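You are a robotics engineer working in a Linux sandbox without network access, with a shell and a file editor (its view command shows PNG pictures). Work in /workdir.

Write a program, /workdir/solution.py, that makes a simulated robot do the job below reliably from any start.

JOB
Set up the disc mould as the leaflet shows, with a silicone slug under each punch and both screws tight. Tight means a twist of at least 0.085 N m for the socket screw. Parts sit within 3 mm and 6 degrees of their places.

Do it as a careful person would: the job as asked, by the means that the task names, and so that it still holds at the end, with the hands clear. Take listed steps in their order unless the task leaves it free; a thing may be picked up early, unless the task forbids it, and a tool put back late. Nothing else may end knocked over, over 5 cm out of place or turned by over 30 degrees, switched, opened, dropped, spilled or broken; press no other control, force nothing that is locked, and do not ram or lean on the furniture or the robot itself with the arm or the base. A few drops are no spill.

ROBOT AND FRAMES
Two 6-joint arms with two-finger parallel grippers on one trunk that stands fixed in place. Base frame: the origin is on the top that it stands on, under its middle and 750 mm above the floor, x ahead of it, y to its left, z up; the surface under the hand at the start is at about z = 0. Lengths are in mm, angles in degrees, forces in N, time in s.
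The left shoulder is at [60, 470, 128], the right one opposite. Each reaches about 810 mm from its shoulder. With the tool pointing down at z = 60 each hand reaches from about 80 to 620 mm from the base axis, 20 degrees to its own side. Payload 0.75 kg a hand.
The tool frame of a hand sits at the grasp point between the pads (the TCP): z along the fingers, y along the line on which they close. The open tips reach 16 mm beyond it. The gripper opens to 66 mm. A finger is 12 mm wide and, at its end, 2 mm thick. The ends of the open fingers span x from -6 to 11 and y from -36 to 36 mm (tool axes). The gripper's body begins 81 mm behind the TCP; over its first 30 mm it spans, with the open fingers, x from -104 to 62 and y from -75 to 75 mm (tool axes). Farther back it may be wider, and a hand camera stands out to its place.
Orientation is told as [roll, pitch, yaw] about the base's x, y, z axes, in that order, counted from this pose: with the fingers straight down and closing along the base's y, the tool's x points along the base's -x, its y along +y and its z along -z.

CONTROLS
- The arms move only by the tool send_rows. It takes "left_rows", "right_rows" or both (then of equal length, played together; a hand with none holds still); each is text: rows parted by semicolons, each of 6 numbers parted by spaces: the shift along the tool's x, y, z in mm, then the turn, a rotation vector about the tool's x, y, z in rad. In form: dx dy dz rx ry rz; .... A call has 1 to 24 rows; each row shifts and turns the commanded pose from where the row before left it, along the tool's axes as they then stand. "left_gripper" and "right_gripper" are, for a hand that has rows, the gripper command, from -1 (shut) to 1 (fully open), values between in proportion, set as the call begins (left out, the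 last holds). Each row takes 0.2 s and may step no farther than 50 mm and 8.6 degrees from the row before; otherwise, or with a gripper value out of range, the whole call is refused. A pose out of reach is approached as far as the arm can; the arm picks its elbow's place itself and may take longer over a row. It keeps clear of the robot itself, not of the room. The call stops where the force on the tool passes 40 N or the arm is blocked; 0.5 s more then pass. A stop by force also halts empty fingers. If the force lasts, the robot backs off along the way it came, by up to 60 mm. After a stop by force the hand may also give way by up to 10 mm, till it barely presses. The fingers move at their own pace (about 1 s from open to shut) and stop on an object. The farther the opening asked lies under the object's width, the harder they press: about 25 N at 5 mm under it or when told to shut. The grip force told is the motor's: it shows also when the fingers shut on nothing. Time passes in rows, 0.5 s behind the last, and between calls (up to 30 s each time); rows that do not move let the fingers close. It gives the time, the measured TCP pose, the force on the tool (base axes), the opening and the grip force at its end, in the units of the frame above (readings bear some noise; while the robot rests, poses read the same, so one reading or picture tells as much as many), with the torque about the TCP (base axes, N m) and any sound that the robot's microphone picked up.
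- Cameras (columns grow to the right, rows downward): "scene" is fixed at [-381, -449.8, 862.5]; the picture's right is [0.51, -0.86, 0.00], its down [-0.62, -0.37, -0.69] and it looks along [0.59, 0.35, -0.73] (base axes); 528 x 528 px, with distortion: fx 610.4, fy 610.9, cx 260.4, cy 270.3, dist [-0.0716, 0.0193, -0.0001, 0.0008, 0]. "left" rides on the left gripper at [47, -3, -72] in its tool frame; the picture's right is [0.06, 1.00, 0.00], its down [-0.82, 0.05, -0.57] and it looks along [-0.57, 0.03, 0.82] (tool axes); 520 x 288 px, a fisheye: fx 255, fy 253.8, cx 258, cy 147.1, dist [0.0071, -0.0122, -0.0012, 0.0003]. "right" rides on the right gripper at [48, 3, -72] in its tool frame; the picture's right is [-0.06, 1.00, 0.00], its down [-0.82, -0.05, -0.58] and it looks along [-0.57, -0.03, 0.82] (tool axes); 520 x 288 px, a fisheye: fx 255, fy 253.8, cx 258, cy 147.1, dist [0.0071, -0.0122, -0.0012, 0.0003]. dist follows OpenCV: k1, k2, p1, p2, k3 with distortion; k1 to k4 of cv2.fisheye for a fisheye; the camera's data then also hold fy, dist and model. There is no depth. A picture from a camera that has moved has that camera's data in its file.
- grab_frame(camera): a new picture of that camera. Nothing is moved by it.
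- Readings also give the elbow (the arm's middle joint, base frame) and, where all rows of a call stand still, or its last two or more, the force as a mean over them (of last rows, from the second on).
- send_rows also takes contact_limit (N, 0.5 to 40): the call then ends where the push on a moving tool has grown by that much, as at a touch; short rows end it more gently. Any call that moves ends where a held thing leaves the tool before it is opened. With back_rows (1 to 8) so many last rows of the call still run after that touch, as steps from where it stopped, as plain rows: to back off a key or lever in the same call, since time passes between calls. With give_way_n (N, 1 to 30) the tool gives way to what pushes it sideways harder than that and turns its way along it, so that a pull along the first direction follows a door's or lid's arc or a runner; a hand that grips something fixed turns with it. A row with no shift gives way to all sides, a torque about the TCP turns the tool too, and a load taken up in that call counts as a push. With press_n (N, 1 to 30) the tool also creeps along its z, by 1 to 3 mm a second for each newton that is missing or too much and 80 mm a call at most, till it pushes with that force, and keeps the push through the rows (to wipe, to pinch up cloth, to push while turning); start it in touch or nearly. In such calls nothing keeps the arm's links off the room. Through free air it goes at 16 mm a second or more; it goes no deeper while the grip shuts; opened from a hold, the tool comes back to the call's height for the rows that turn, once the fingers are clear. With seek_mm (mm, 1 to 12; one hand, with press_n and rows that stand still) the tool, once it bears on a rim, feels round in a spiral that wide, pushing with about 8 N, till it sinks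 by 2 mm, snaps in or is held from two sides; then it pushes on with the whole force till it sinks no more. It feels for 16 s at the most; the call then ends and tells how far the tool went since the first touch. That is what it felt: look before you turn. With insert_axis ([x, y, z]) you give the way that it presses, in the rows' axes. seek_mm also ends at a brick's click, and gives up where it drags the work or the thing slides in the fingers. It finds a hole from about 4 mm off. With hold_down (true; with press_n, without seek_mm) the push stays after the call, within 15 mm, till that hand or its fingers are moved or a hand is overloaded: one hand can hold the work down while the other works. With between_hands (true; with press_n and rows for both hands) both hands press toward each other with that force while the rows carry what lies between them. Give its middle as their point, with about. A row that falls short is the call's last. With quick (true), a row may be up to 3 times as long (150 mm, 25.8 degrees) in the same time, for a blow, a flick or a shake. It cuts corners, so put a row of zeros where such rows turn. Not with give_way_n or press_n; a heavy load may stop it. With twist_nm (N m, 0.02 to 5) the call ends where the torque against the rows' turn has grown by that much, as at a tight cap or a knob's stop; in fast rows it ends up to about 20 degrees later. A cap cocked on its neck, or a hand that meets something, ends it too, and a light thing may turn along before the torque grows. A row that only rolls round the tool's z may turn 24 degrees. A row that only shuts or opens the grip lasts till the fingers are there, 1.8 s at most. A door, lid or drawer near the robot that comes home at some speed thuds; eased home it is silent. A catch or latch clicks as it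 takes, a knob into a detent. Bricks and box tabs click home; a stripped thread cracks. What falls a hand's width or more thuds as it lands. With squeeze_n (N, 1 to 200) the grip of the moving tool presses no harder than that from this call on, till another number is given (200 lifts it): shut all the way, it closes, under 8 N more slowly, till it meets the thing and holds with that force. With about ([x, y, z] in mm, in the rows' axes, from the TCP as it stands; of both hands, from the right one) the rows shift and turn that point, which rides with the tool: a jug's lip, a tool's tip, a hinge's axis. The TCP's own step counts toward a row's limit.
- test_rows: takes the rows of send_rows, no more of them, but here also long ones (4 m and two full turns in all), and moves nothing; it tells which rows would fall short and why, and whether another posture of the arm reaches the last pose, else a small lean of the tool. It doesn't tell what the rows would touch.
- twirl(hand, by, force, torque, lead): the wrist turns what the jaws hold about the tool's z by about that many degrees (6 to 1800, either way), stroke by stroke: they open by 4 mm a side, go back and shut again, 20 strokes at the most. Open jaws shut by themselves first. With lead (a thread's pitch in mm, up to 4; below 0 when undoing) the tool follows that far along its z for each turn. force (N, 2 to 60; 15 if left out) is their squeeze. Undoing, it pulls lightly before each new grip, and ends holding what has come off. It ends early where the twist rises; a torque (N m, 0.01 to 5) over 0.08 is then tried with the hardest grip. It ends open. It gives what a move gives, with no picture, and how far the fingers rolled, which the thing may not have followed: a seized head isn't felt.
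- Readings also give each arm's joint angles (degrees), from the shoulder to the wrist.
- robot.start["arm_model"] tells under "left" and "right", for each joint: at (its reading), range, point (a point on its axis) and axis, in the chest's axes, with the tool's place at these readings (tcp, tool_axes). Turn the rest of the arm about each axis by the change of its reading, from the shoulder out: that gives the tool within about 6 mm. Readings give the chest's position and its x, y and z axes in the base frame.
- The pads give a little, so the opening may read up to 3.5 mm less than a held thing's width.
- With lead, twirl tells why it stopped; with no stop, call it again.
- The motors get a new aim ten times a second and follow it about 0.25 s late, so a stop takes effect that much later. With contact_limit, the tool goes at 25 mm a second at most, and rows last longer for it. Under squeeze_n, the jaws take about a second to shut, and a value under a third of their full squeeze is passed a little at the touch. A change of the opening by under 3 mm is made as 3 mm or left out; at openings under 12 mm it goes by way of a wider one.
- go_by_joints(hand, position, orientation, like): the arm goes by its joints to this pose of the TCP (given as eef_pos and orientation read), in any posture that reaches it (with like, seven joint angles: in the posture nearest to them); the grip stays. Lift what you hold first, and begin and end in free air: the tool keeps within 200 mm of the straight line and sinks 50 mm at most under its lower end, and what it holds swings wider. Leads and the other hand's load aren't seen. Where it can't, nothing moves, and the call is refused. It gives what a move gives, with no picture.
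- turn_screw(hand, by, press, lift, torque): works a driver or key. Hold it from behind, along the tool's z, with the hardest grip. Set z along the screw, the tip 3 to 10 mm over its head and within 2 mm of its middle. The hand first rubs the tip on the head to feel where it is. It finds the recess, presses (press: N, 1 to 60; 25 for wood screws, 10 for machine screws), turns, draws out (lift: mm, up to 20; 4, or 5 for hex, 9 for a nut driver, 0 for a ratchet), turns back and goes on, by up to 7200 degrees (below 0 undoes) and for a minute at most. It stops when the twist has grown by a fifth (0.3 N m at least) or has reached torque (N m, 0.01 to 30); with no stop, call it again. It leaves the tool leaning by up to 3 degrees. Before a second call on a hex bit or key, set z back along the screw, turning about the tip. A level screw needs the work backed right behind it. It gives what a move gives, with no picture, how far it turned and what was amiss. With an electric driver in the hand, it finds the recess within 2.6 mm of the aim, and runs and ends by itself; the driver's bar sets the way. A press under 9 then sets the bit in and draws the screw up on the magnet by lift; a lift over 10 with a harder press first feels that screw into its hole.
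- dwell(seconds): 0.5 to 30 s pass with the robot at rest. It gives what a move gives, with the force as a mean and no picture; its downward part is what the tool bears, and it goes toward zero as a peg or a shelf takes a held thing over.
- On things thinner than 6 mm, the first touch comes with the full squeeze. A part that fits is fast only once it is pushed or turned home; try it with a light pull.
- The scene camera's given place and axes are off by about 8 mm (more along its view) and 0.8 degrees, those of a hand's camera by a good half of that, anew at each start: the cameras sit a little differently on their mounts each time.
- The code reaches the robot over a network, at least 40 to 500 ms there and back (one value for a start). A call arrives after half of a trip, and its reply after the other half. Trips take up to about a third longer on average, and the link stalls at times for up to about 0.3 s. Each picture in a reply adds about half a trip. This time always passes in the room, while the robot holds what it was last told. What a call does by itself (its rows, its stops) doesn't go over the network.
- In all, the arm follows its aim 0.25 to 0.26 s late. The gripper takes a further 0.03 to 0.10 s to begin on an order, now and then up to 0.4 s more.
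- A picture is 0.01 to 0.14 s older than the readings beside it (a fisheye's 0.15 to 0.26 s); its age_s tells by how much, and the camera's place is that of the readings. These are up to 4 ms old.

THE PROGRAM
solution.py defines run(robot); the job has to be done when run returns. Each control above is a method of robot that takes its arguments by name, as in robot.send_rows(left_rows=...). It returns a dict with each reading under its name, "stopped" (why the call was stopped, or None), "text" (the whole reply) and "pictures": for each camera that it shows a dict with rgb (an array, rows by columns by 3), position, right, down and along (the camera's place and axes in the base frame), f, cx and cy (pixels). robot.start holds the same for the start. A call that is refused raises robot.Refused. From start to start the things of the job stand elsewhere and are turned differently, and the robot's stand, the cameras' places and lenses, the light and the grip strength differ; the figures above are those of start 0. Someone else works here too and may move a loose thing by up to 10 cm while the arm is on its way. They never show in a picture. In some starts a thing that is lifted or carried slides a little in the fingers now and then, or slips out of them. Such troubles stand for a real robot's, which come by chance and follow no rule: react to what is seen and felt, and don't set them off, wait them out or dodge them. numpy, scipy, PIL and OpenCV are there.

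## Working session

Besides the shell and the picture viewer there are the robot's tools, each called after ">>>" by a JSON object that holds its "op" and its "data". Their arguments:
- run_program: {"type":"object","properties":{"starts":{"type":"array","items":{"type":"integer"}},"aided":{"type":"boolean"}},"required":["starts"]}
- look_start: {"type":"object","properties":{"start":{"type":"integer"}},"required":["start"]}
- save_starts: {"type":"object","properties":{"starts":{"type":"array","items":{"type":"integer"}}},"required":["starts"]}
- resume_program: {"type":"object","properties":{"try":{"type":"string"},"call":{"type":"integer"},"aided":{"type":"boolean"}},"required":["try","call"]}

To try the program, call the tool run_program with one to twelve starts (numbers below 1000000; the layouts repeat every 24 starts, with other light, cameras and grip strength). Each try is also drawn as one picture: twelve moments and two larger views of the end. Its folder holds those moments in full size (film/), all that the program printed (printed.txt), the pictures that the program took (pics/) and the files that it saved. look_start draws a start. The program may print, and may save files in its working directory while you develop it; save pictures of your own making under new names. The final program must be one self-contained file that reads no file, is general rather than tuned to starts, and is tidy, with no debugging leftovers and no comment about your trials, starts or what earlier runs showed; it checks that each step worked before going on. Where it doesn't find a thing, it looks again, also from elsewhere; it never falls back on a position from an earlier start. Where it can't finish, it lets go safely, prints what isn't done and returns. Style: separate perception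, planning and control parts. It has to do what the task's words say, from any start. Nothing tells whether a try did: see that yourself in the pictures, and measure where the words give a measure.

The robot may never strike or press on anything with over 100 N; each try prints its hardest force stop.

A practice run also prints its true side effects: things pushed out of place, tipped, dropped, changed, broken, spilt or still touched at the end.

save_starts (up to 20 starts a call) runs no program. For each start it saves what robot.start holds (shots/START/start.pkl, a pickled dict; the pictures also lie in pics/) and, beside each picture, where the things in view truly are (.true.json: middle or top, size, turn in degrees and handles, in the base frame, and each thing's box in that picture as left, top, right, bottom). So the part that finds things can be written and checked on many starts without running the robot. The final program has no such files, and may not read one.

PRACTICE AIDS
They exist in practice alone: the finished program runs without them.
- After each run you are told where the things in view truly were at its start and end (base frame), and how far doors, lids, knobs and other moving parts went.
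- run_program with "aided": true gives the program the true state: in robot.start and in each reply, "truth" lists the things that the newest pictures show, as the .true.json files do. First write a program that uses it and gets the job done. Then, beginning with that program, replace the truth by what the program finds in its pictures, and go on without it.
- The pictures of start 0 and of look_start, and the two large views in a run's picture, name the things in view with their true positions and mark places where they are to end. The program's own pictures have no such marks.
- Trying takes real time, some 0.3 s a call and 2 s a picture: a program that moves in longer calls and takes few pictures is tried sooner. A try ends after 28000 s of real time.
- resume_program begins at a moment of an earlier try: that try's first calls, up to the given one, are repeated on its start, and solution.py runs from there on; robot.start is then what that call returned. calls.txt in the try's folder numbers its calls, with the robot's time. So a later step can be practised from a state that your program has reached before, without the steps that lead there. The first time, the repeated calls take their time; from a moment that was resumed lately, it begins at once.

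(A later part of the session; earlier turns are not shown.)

View /workdir/tmp/v.png

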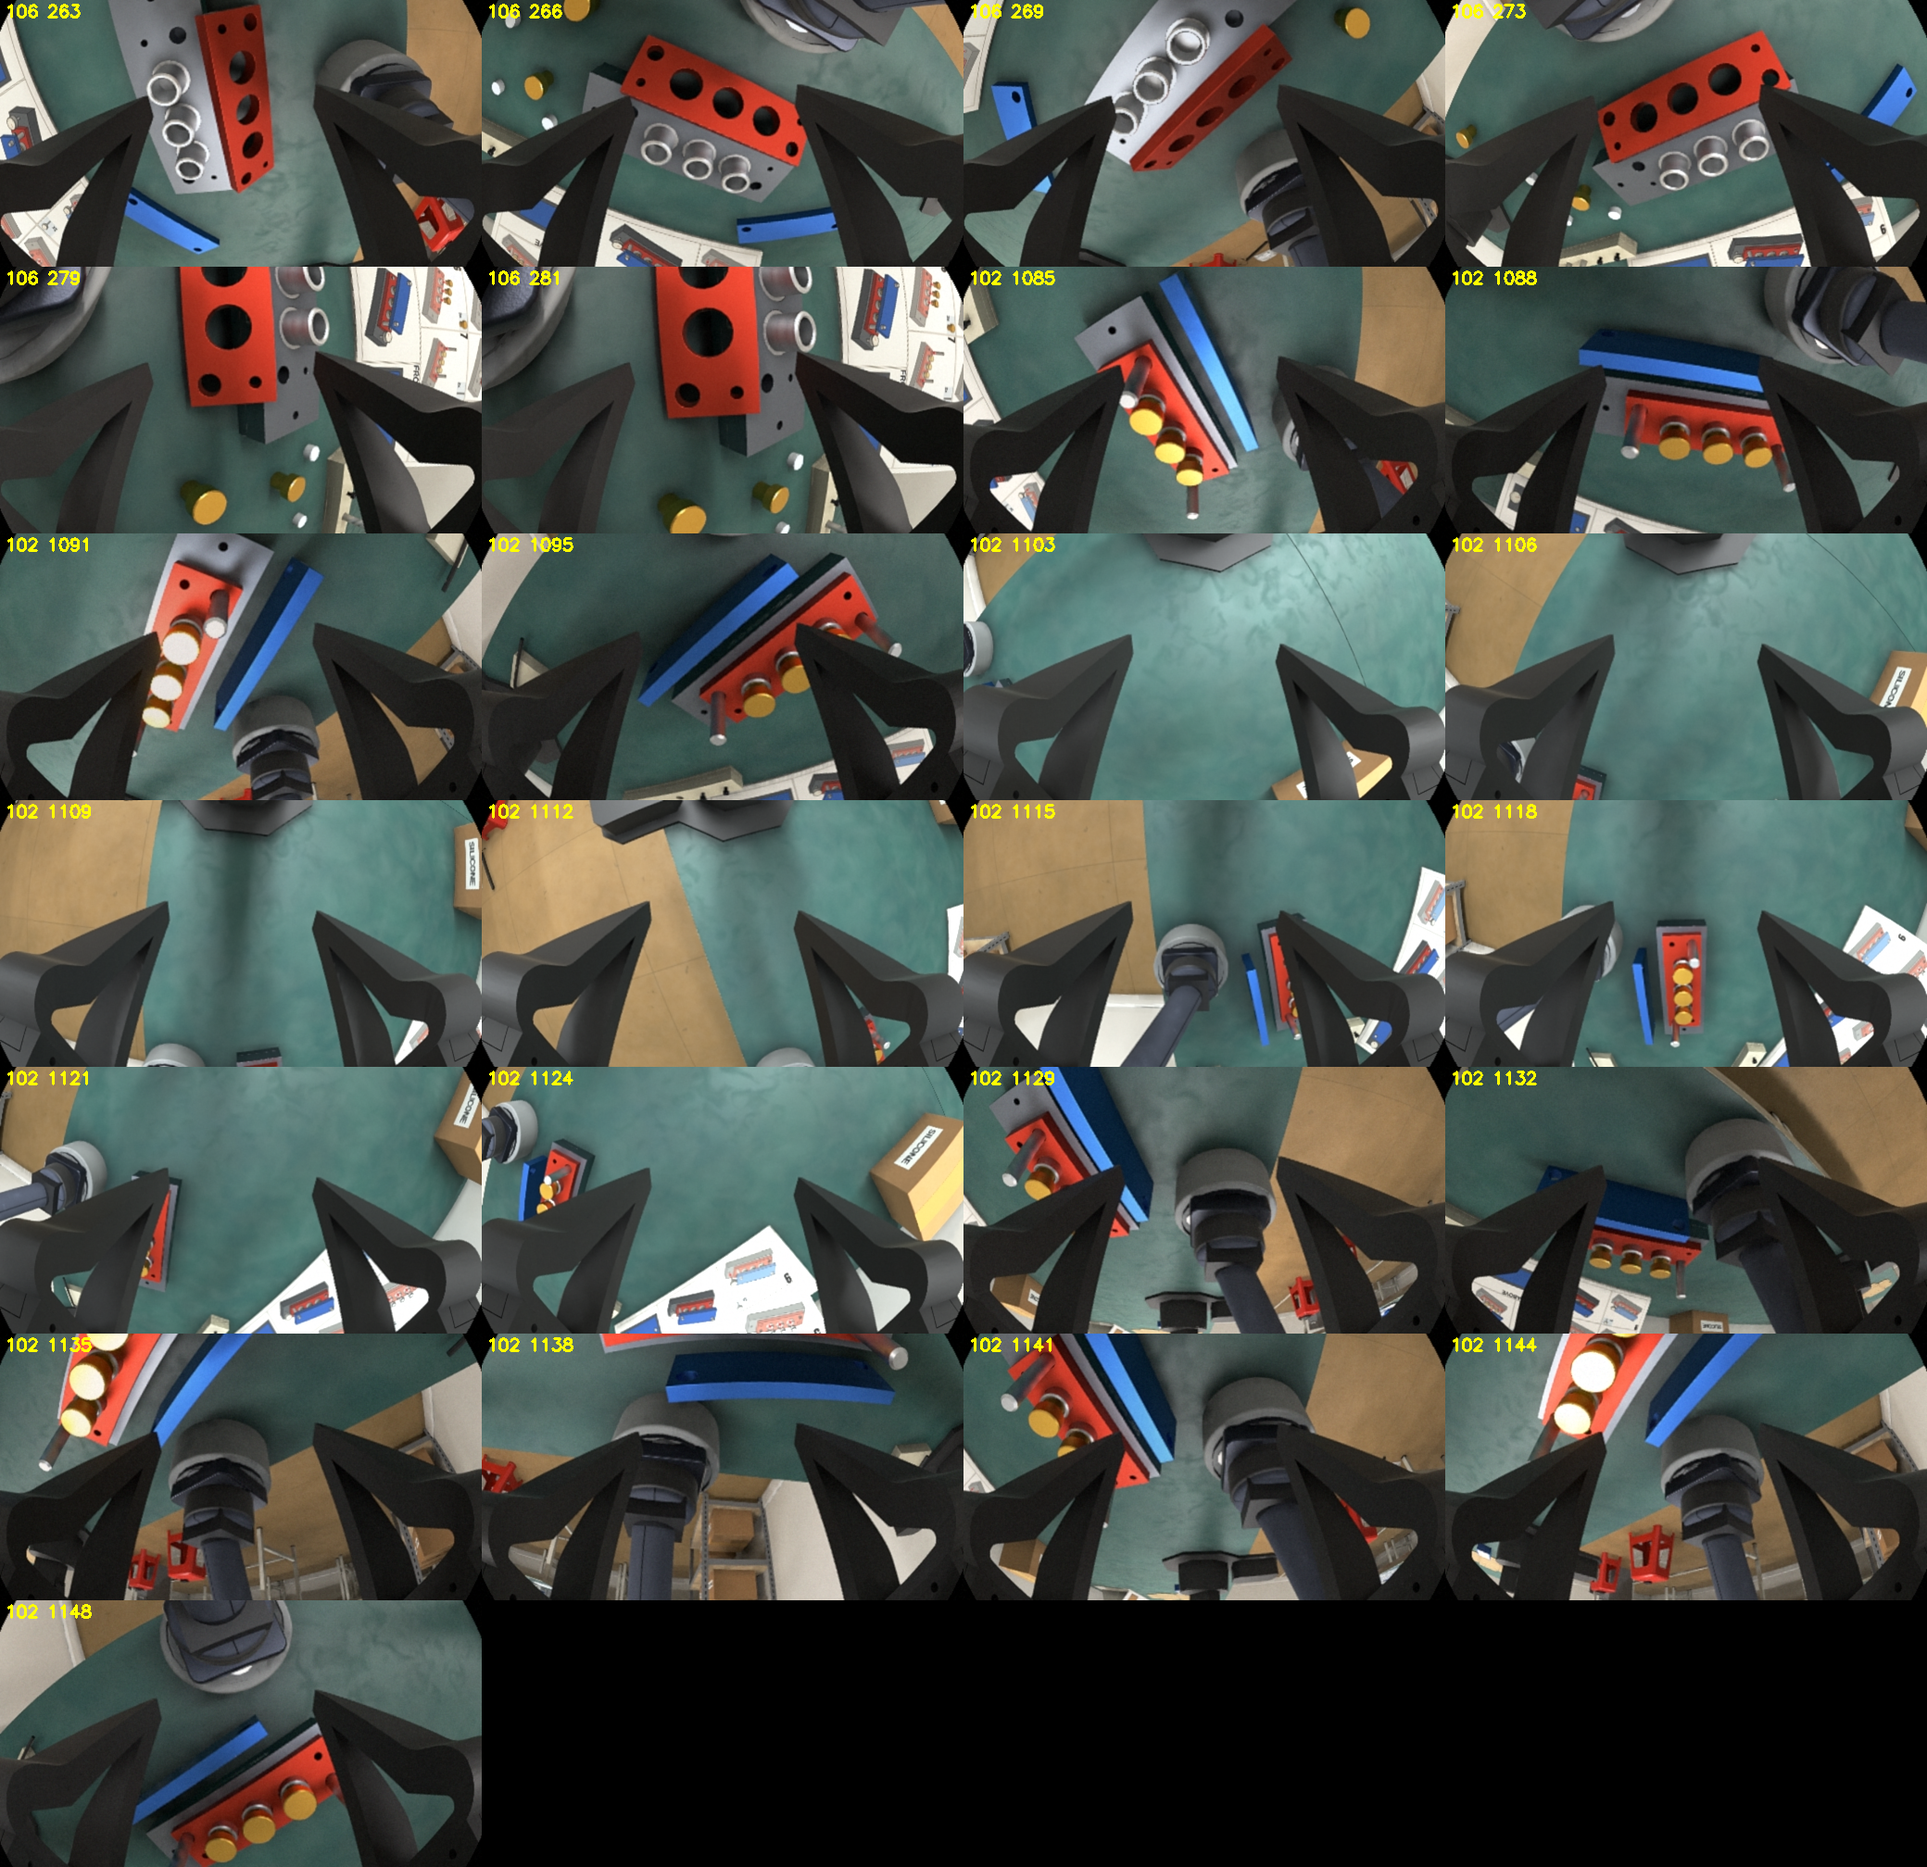

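```bash
cd /workdir; cat tmp/as.py dev/off.py; cat src/20_picture.py; sed -n 1,151p src/24_find.py
```

```text
# usage: as.py RUN state a b shape x y : find_astray on logged pictures
import sys,types,pickle,numpy as np,os
os.system('cd /workdir; cat src/[0-8]*.py dev/devlib.py > /tmp/m.py')
M=types.ModuleType('solution');sys.modules['solution']=M;exec(compile(open('/tmp/m.py').read(),'/tmp/m.py','exec'),M.__dict__)
globals().update({k:v for k,v in M.__dict__.items() if not k.startswith('__')})
def setup(run,state,a,b):
    d=pickle.load(open('/workdir/runs/%s/log.pkl'%run,'rb'));job=load_state(None,'/workdir/runs/%s/state%d.pkl'%(run,state));cal=job.bench.calibration;P=[]
    for e in d['log']:
        if e['kind']=='pic' and a<=e['n']<=b:
            h=e['h'];p=Picture(e['pic'],h,cal.arms[h].joints(read_pose(e['r'],h)),e['r'][h+'_finger_gap']);p.mask_fingers(cal.mount(h));p.raw=e['pic']['rgb'];p.truth=e['truth'];P.append(p)
    return job,P
"""offline helpers on top of the src modules"""
import glob,pickle,sys,time
sys.path.insert(0,'/workdir/tmp')
for f in sorted(glob.glob('/workdir/src/[0-4]*.py')): exec(compile(open(f).read(),f,'exec'))
np.set_printoptions(precision=2,suppress=True,linewidth=200)
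def loadlog(run): return pickle.load(open(f'/workdir/runs/{run}/log.pkl','rb'))
def readpose(r,h): return pose(r[h+'_eef_pos'],Rotation.from_euler('xyz',r[h+'_orientation'],degrees=True).as_matrix()@TOOL_DOWN)
ARMS={h:Arm(h) for h in('left','right')}
def mkpic(e):
    h=e['h'];p=Picture(e['pic'],h,ARMS[h].joints(readpose(e['r'],h)),e['r'][h+'_finger_gap']);p.raw=e['pic']['rgb'];p.tag=e['tag'];return p
def nominal(d,h):
    p=d['start']['pictures'][h];return inv(readpose(d['start'],h))@pose(p['position'],Rotation.from_matrix(np.c_[p['right'],p['down'],p['along']]).as_matrix())
def canvas(p,s=2): return cv2.resize(p.raw[...,::-1].copy(),None,fx=s,fy=s,interpolation=cv2.INTER_CUBIC)
def dots(im,px,s=2,col=(0,255,255)):
    for u in px: cv2.circle(im,(int((u[0]+.5)*s),int((u[1]+.5)*s)),0 if s<4 else 1,col,-1)
    return im
def overlay(p,shape,cp,s=2,im=None,col=(0,255,255),blockers=()):
    return dots(canvas(p,s) if im is None else im,visible_edges(p,shape,cp,blockers)[1],s,col)
def crop(p,cp,shape,half=45,s=4,draw=True,blockers=()):
    c=p.project(carry(cp,[[0,0,shape.height*.7]]))[0];im=overlay(p,shape,cp,s,blockers=blockers) if draw else canvas(p,s)
    return cv2.getRectSubPix(im,(2*half*s,2*half*s),(float(c[0]*s),float(c[1]*s)))
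def alltruth(d):
    T={}
    for t in d['start']['truth']+[t for e in d['log'] for t in (e.get('truth') or [])]: T[(t['name'],tuple(t['centre']))]=t
    return list(T.values())
def tpose(t): return flat_pose(t['centre'][0],t['centre'][1],t['yaw'],t['foot_top_z'][0])
def loadrun(run):
    d=loadlog(run);cal=Calibration(ARMS)
    if 'cal' in d: cal.errors,cal.mounts=d['cal']
    pics=[mkpic(e) for e in d['log'] if e['kind']=='pic']
    for p,e in zip(pics,[e for e in d['log'] if e['kind']=='pic']):
        p.n=e.get('n');p.truth=e.get('truth')
        if p.side in cal.mounts:p.mask_fingers(cal.mount(p.side))
    return d,cal,pics
def load6(run):
    d=loadlog(run);cal=Calibration(ARMS);c,lm=pickle.load(open(f'/workdir/tmp/cal_{run}.pkl','rb'))
    for h in c:cal.errors[h],cal.mounts[h]=c[h]
    pics=[mkpic(e) for e in d['log'] if e['kind']=='pic']
    for p in pics:p.mask_fingers(cal.mount(p.side))
    return d,cal,pics,lm
def rect(p,C,o,ax,ay,xr,yr,s=2,grid=50):
    X,Y=np.meshgrid(np.arange(xr[0],xr[1],1/s),np.arange(yr[1],yr[0],-1/s));W=np.array(o)+X[...,None]*np.array(ax)+Y[...,None]*np.array(ay)
    px=p.project(carry(inv(C),W));im=cv2.remap(p.raw[...,::-1].copy(),px[...,0].astype('f'),px[...,1].astype('f'),1)
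    if grid:
        for x in range(-1000,1000,grid):
            for y in range(-1000,1000,grid):
                u,v=int((x-xr[0])*s),int((yr[1]-y)*s)
                if 0<=u<im.shape[1] and 0<=v<im.shape[0]:cv2.circle(im,(u,v),2 if x and y else 3,(0,255,255) if x and y else (0,0,255),-1)
    return im


# ======================================================================================================
# Perception: pictures, and shapes fitted to their edges
# ======================================================================================================

class Picture:
    """A picture of a hand camera, with the arm's joints and the fingers' opening at that moment."""

    def __init__(self, data, side, joints, opening):
        self.side, self.joints, self.opening = side, joints, opening
        self.focal = np.array([data["f"], data["fy"]])
        self.centre = np.array([data["cx"], data["cy"]])
        self.distortion = np.asarray(data["dist"], float)
        self.rgb = cv2.GaussianBlur(np.asarray(data["rgb"], np.float32), (0, 0), 0.7)
        rows, columns = self.rgb.shape[:2]
        self.lens = np.zeros((rows, columns), np.uint8)
        cv2.circle(self.lens, (columns // 2, rows // 2), columns // 2 - 4, 1, -1)
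        self.lens[:3] = self.lens[-3:] = 0
        self.clear = self.lens

    def bend(self, angle):
        k, square = self.distortion, angle ** 2
        return 1 + square * (k[0] + square * (k[1] + square * (k[2] + square * k[3])))

    def project(self, points):
        out = np.hypot(points[..., 0], points[..., 1]) + 1e-9
        angle = np.minimum(np.arctan2(out, points[..., 2]), 1.6)
        return self.centre + self.focal * points[..., :2] * (angle * self.bend(angle) / out)[..., None]

    def rays(self, pixels):
        flat = (pixels - self.centre) / self.focal
        bent = norm(flat, axis=-1, keepdims=True) + 1e-9
        angle = bent
        for _ in range(5):
            angle = bent / self.bend(angle)
        return np.concatenate([flat / bent * np.sin(angle), np.cos(angle)], axis=-1)

    def mask_fingers(self, tool_camera):
        covered = np.zeros_like(self.lens)
        rows, columns = covered.shape
        for outline, edge in zip(Fingers(self.opening).outlines(), (-40, columns + 40)):
            pixels = self.project(carry(inv(tool_camera), outline))
            knuckle = pixels[0, 1] - 14
            pixels = np.r_[pixels, [(edge, rows + 100), (edge, knuckle), (pixels[0, 0], knuckle)]]
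            cv2.fillPoly(covered, [np.round(pixels).astype(np.int32)], 1)
        self.clear = self.lens * (cv2.dilate(covered, np.ones((5, 5))) == 0)

    def shows(self, pixels):
        column, row = np.round(pixels[..., 0]).astype(int), np.round(pixels[..., 1]).astype(int)
        rows, columns = self.clear.shape
        return self.clear[np.clip(row, 0, rows - 1), np.clip(column, 0, columns - 1)] > 0

    def sample(self, pixels, image=None):
        """Values at pixels, which come as rows of points."""
        pixels = np.asarray(pixels, np.float32)
        return cv2.remap(self.rgb if image is None else image, pixels[..., 0], pixels[..., 1], cv2.INTER_CUBIC,
                         borderMode=cv2.BORDER_REPLICATE)

    def edges_across(self, pixels, normals, reach, keep=3):
        """Offsets along the normals, and strengths (0 to 1), of the strongest edges near each pixel."""
        offsets = np.arange(-np.ceil(reach) - 1, np.ceil(reach) + 1.01, 0.5)
        tangents = normals[:, ::-1] * (1, -1)
        profile = np.mean([self.sample((pixels + side * tangents)[:, None] + offsets[:, None] * normals[:, None])
                           for side in (-1, 0, 1)], axis=0)
        slope = norm(profile[:, 2:] - profile[:, :-2], axis=2)
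        before, here, after = slope[:, :-2], slope[:, 1:-1], slope[:, 2:]
        peaks = np.where((here > before) & (here >= after), here, 0)
        within = np.clip(0.5 * (before - after) / np.minimum(before - 2 * here + after, -1e-6), -0.5, 0.5)
        best = np.argsort(-peaks, axis=1)[:, :keep]
        strength = np.take_along_axis(peaks, best, 1) ** 2
        return offsets[2:-2][best] + 0.5 * np.take_along_axis(within, best, 1), strength / (strength + 7.0 ** 2)


@dataclass
class Fit:
    """A part's pose, how well its edges match and what share of them is seen.

    The information is that of a small step in the part's own frame.
    """
    pose: np.ndarray
    score: float = 0.0
    seen: float = 0.0
    information: np.ndarray = field(default_factory=lambda: np.zeros((6, 6)))
    points: int = 0

    @property
    def support(self):
        """How many more edge points match than would by chance."""
        return self.points * (self.score - 0.45)


def spread(shift, degrees):
    """The covariance of a small step, from standard deviations."""
    return np.diag(np.r_[np.broadcast_to(shift, 3), np.radians(np.broadcast_to(degrees, 3))] ** 2)


def adjoint(a_b):
    """Maps a small step in frame b to the same motion as a step in frame a."""
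    rotation = a_b[:3, :3]
    return np.block([[rotation, np.cross(a_b[:3, 3], rotation.T).T], [np.zeros((3, 3)), rotation]])


def spread_in(a_b, covariance):
    """A covariance given in frame b, seen in frame a."""
    return adjoint(a_b) @ covariance @ adjoint(a_b).T


def pixels_and_normals(picture, camera_part, points, tangents):
    pixels = picture.project(carry(camera_part, points))
    along = picture.project(carry(camera_part, points + 0.1 * tangents)) - pixels
    return pixels, along[:, ::-1] * (1, -1) / (norm(along, axis=1, keepdims=True) + 1e-12)


def visible_edges(picture, shape, camera_part, blockers):
    """The shape's edge points that the picture shows, their pixels and normals, and their share of all its edges."""
    points, tangents = shape.edges(inv(camera_part)[:3, 3])
    pixels, normals = pixels_and_normals(picture, camera_part, points, tangents)
    seen = picture.shows(pixels) & ~hidden_by(blockers, carry(camera_part, points), np.zeros(3))
    return points[seen], pixels[seen], normals[seen], seen.sum() / max(len(seen), 1)


COARSE = (7.0, 5.0, 3.5, 2.2, 1.4, 1.0, 0.8)
FINE = (3.0, 2.0, 1.3, 0.9, 0.8)


@dataclass
class View:
    """A picture with its camera's pose in some frame. Blockers are things in the camera's frame that hide edges."""
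    picture: Picture
    camera: np.ndarray
    blockers: list


class Edges:
    """The edges that a view shows within about a width, in pixels, of those of a shape at a pose."""

    NUDGES = np.array([0.01] * 3 + [1e-4] * 3)

    def __init__(self, view, shape, at, width):
        self.picture, self.frame, self.width = view.picture, inv(view.camera), width
        edges = visible_edges(self.picture, shape, self.frame @ at, view.blockers)
        self.points, self.pixels, self.normals, self.seen = edges
        self.usable = len(self.points) >= 10
        if self.usable:
            self.offsets, self.strength = self.picture.edges_across(self.pixels, self.normals, max(3.0, 2 * width))
            self.slopes = np.stack([self.slide(at @ step_pose(step)) for step in np.diag(self.NUDGES)], 1) / self.NUDGES

    def slide(self, at):
        return ((self.picture.project(carry(self.frame @ at, self.points)) - self.pixels) * self.normals).sum(1)

    def pull(self, at):
        """The information and the pull that these edges have on a step from this pose."""
        misses = self.offsets - self.slide(at)[:, None]
        weights = self.strength * np.exp(-0.5 * (misses / self.width) ** 2)
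        weights /= (weights.sum(1, keepdims=True) + 0.15) * (1.5 * self.width) ** 2
        return self.slopes.T @ (self.slopes * weights.sum(1)[:, None]), self.slopes.T @ (weights * misses).sum(1)

    def matches(self, at):
        return (self.strength * np.exp(-0.5 * (self.offsets - self.slide(at)[:, None]) ** 2)).max(1)


def fit_views(views, shape, guess, covariance, widths=FINE, start=None):
    """Moves a shape from its guessed pose until its edges lie on those of the views, searching ever more narrowly.

    The covariance tells how far the guess may be off.
    """
    current, prior = guess if start is None else start, inv(covariance)
    for width in widths:
        found = [edges for edges in (Edges(view, shape, current, width) for view in views) if edges.usable]
        if not found:
            return Fit(current)
        for _ in range(3):
            information, pull = map(sum, zip(*(edges.pull(current) for edges in found)))
            pull = pull - prior @ step_of(inv(guess) @ current)
            current = current @ step_pose(np.linalg.solve(information + prior, pull))
    matches = np.hstack([edges.matches(current) for edges in found])
    return Fit(current, matches.mean(), sum(edges.seen for edges in found), information, len(matches))


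def fit_shape(picture, shape, guess, covariance, widths=FINE, blockers=(), start=None):
    """A fit to one picture, in its camera's frame."""
    return fit_views([View(picture, pose(), blockers)], shape, guess, covariance, widths, start)


def fit_around(picture, shape, guess, covariance, offsets, widths=FINE, blockers=()):
    """The best fit among those that start from these offsets of the guess, given in the part's frame."""
    fits = [fit_shape(picture, shape, guess, covariance, widths, blockers, guess @ offset) for offset in offsets]
    return max(fits, key=lambda fit: fit.score * min(fit.seen, 0.5))


def star(radius, count=6):
    """No shift, and shifts of this length in all level directions."""
    return [pose()] + [pose(shift) for shift in ring(0, 0, 0, radius, count)[0]]


def fit_resting(picture, camera, thing, covariance, offsets, widths, blockers, shape=None):
    """Fits a thing of the base frame. Covariance and offsets are given in level axes at its middle."""
    level = inv(thing.pose) @ pose(thing.middle)
    return fit_around(picture, shape or thing.shape, inv(camera) @ thing.pose, spread_in(level, covariance),
                      [level @ offset @ inv(level) for offset in offsets], widths, blockers)


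# ======================================================================================================
# Perception: finding things anywhere in a picture
# ======================================================================================================

BENCH_LOW, BENCH_HIGH = np.array([-130.0, -560.0]), np.array([520.0, 560.0])


def tints(rgb):
    """Red against green, blue against green (both logarithmic), and green."""
    logs = np.log(np.maximum(rgb, 0) + 8)
    return logs[..., 0] - logs[..., 1], logs[..., 2] - logs[..., 1], rgb[..., 1]


def has_colour(rgb, colour):
    red, blue, green = tints(rgb)
    neutral = (np.abs(red) < 0.13) & (np.abs(blue) < 0.16)
    mat = (red < -0.09) & (blue < 0.1)
    return {"mat": mat,
            "mat or its sheen": mat | ((red < 0.03) & (np.abs(blue) < 0.16) & (green < 140)),
            "steel": neutral & (green > 45),
            "white": neutral & (green > 115),
            "red": red > 0.3,
            "blue": (red < -0.25) & (blue > 0.08),
            "brass": (red > -0.06) & ((blue < -0.25) | (green > 200)),
            "beige": (red > -0.06) & (red < 0.3) & (blue < 0.0) & (green > 70),
            "dark": neutral & (green < 60),
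            "black": (np.abs(red) < 0.25) & (np.abs(blue) < 0.3)}[colour]


class Overhead:
    """A picture redrawn as a map of one level over the bench. Rows run along x and columns along y."""

    def __init__(self, picture, camera, level, cell):
        reach = 1.7 * (camera[2, 3] - level)
        low, high = np.maximum(camera[:2, 3] - reach, BENCH_LOW), np.minimum(camera[:2, 3] + reach, BENCH_HIGH)
        x, y = np.meshgrid(*[np.arange(a, max(b, a + 20), cell) for a, b in zip(low, high)], indexing="ij")
        self.eye, self.cell, self.points = camera[:3, 3], cell, np.dstack([x, y, np.full(x.shape, level)])
        pixels = picture.project(carry(inv(camera), self.points))
        self.rgb = picture.sample(pixels)
        self.valid = picture.shows(pixels) & (norm(self.points[..., :2] - camera[:2, 3], axis=2) < reach)

    def edge_field(self, blur):
        """Edges as vectors of doubled angle and of length up to one, so that light and dark may be either way."""
        along_x, along_y = (cv2.Sobel(self.rgb, -1, *order, scale=0.125) for order in ((0, 1), (1, 0)))
        xx, xy, yy = ((a * b).sum(2) for a, b in ((along_x, along_x), (along_x, along_y), (along_y, along_y)))
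        weight = cv2.erode(self.valid.astype(np.float32), np.ones((3, 3))) / (xx + yy + 6.0 ** 2)
        return [cv2.GaussianBlur(part * weight, (0, 0), blur) for part in (xx - yy, 2 * xy)]

    def peaks(self, values, least, count):
        """The cells of the highest local maxima."""
        cells = np.argwhere((values > least) & (values == cv2.dilate(values, np.ones((7, 7)))))
        return sorted(map(tuple, cells), key=lambda cell: -values[cell])[:count]

    def matches(self, shape, count, blur=0.7):
        """The upright poses at which the edges of the shape's top match best."""
        field_parts, valid = self.edge_field(blur), self.valid.astype(np.float32)
        points, tangents = shape.top_edges()
        half = int(norm(points[:, :2], axis=1).max() / self.cell) + 2
        best, best_yaw = np.zeros(valid.shape, np.float32), np.zeros(valid.shape)
        for yaw in np.arange(0.0, 360.0 if shape is BOLSTER else 180.0, 4.0) if isinstance(shape, Block) else [0.0]:
            cells = np.round(carry(flat_pose(0, 0, yaw), points)[:, :2] / self.cell).astype(int) + half
            doubled = 2 * (np.arctan2(tangents[:, 1], tangents[:, 0]) + np.radians(yaw + 90))
            sums = []
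            for image, weights in zip([*field_parts, valid], (np.cos(doubled), np.sin(doubled), 1.0)):
                kernel = np.zeros((2 * half + 1, 2 * half + 1), np.float32)
                np.add.at(kernel, tuple(cells.T), weights)
                sums.append(cv2.filter2D(image, -1, kernel / len(points), borderType=cv2.BORDER_CONSTANT))
            score = (sums[0] + sums[1]) / np.maximum(sums[2], 0.7)
            best, best_yaw = np.maximum(best, score), np.where(score > best, yaw, best_yaw)
        return [flat_pose(*self.points[cell][:2], best_yaw[cell], self.points[cell][2] - shape.height)
                for cell in self.peaks(best, 0.22, count)]


def colour_share(picture, points, colour, blockers=()):
    """The share of these points, given in the camera's frame, that show a colour; None if too few are in sight."""
    pixels = picture.project(points)
    seen = picture.shows(pixels) & ~hidden_by(blockers, points, np.zeros(3))
    return has_colour(picture.sample(pixels[seen][None]), colour).mean() if seen.sum() > 5 else None


def has_its_colour(picture, shape, camera_part, blockers):
    return (colour_share(picture, carry(camera_part, shape.face()), shape.colour, blockers) or 0) > 0.5


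def axis_of(shape):
    return line(UP, UP * (shape.height - 1), 16)[0]


def is_not_mat(picture, shape, camera_part, blockers):
    """The test for a part that is seen from the side, where it has lights and shades."""
    mat = colour_share(picture, carry(camera_part, axis_of(shape)), "mat", blockers)
    return mat is not None and mat < 0.5


def looks_like(picture, shape, camera_part, blockers):
    """Whether a thing's top has its colour, with the mat around it."""
    around = colour_share(picture, carry(camera_part, shape.surround(9)), "mat or its sheen",
                          [*blockers, Thing(shape, camera_part)])
    return has_its_colour(picture, shape, camera_part, blockers) and (around is None or around > 0.5)


def find_loose(picture, camera, shape, others, rough=False):
    """Fits of all things of one shape that stand on the mat, the best first. Rough is for an uncalibrated arm."""
    flat = isinstance(shape, Block)
    cell = 2.5 if flat else float(np.clip((camera[2, 3] - shape.height) / 220, 0.7, 1.3))
    blockers, found = [other.seen_from(camera) for other in others], []
    for guess in Overhead(picture, camera, shape.height, cell).matches(shape, 5 if flat else 14):
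        taken = others + [Thing(shape, camera @ fit.pose) for fit in found]
        if any(thing.shape.distance(carry(inv(thing.pose), guess[None, :3, 3] + 5 * UP))[0] < 7 for thing in taken):
            continue
        guess = inv(camera) @ guess
        if not looks_like(picture, shape, guess, blockers):
            continue
        covariance = spread_in(inv(guess), spread(9, 3)) if rough else spread((3, 3, 1.5), (0.4, 0.4, 3))
        starts = [pose(), flat_pose(0, 0, 180)] if shape is BOLSTER else [pose()]
        fit = max((fit_around(picture, shape, guess @ start, covariance, star(4, 4) if rough else [pose()],
                              COARSE if flat else FINE, blockers) for start in starts), key=lambda fit: fit.score)
        if fit.score > (0.72 if flat else 0.58) and fit.seen > 0.5 and looks_like(picture, shape, fit.pose, blockers):
            found.append(fit)
    return sorted(found, key=lambda fit: -fit.score)


def paper_rim(picture, camera, others):
    """Points of the bench at which, going ahead, the mat gives way to paper."""
    view = Overhead(picture, camera, 0.0, 3.0)
    paper, mat = (has_colour(view.rgb, colour) & view.valid for colour in ("white", "mat"))
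    paper |= has_colour(view.rgb, "beige") & (view.rgb[..., 1] > 170) & view.valid
    rim = np.roll(paper, -1, 0) & paper & ~np.roll(paper, 1, 0) & (np.roll(mat, 2, 0) | np.roll(mat, 4, 0))
    points = view.points[rim & (view.points[..., 0] > 180)]
    return points[~hidden_by(others, points, view.eye, 9.0)]


def fit_leaflet(rim):
    """The leaflet on its stand, which leans back from the longest straight part of the rim; None if there is none."""
    best = (25, None, None)
    for yaw in np.arange(-50.0, 50.0, 1.5):
        points = carry(flat_pose(0, 0, -yaw), rim)
        bins = np.clip(points[:, 0] / 3, 0, 400).astype(int)
        counts = np.convolve(np.bincount(bins, minlength=4), np.ones(4), "same")
        if counts.max() > best[0]:
            best = (counts.max(), yaw, points[np.abs(points[:, 0] - 3 * counts.argmax()) < 8])
    _, yaw, points = best
    if yaw is None:
        return None
    first, last = np.percentile(points[:, 1], (1, 99))
    width = max(last - first, 2 * LEAFLET_WIDTH - (last - first)) + 30
    foot = flat_pose(0, 0, yaw) @ pose((np.median(points[:, 0]), (first + last) / 2, 0))
    return Thing(Block("leaflet", "white", 80.0, width, LEAFLET_HEIGHT),
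                 foot @ pose(rotation=turn((0, np.radians(LEAFLET_LEAN), 0))) @ pose((40, 0, 0)))
```

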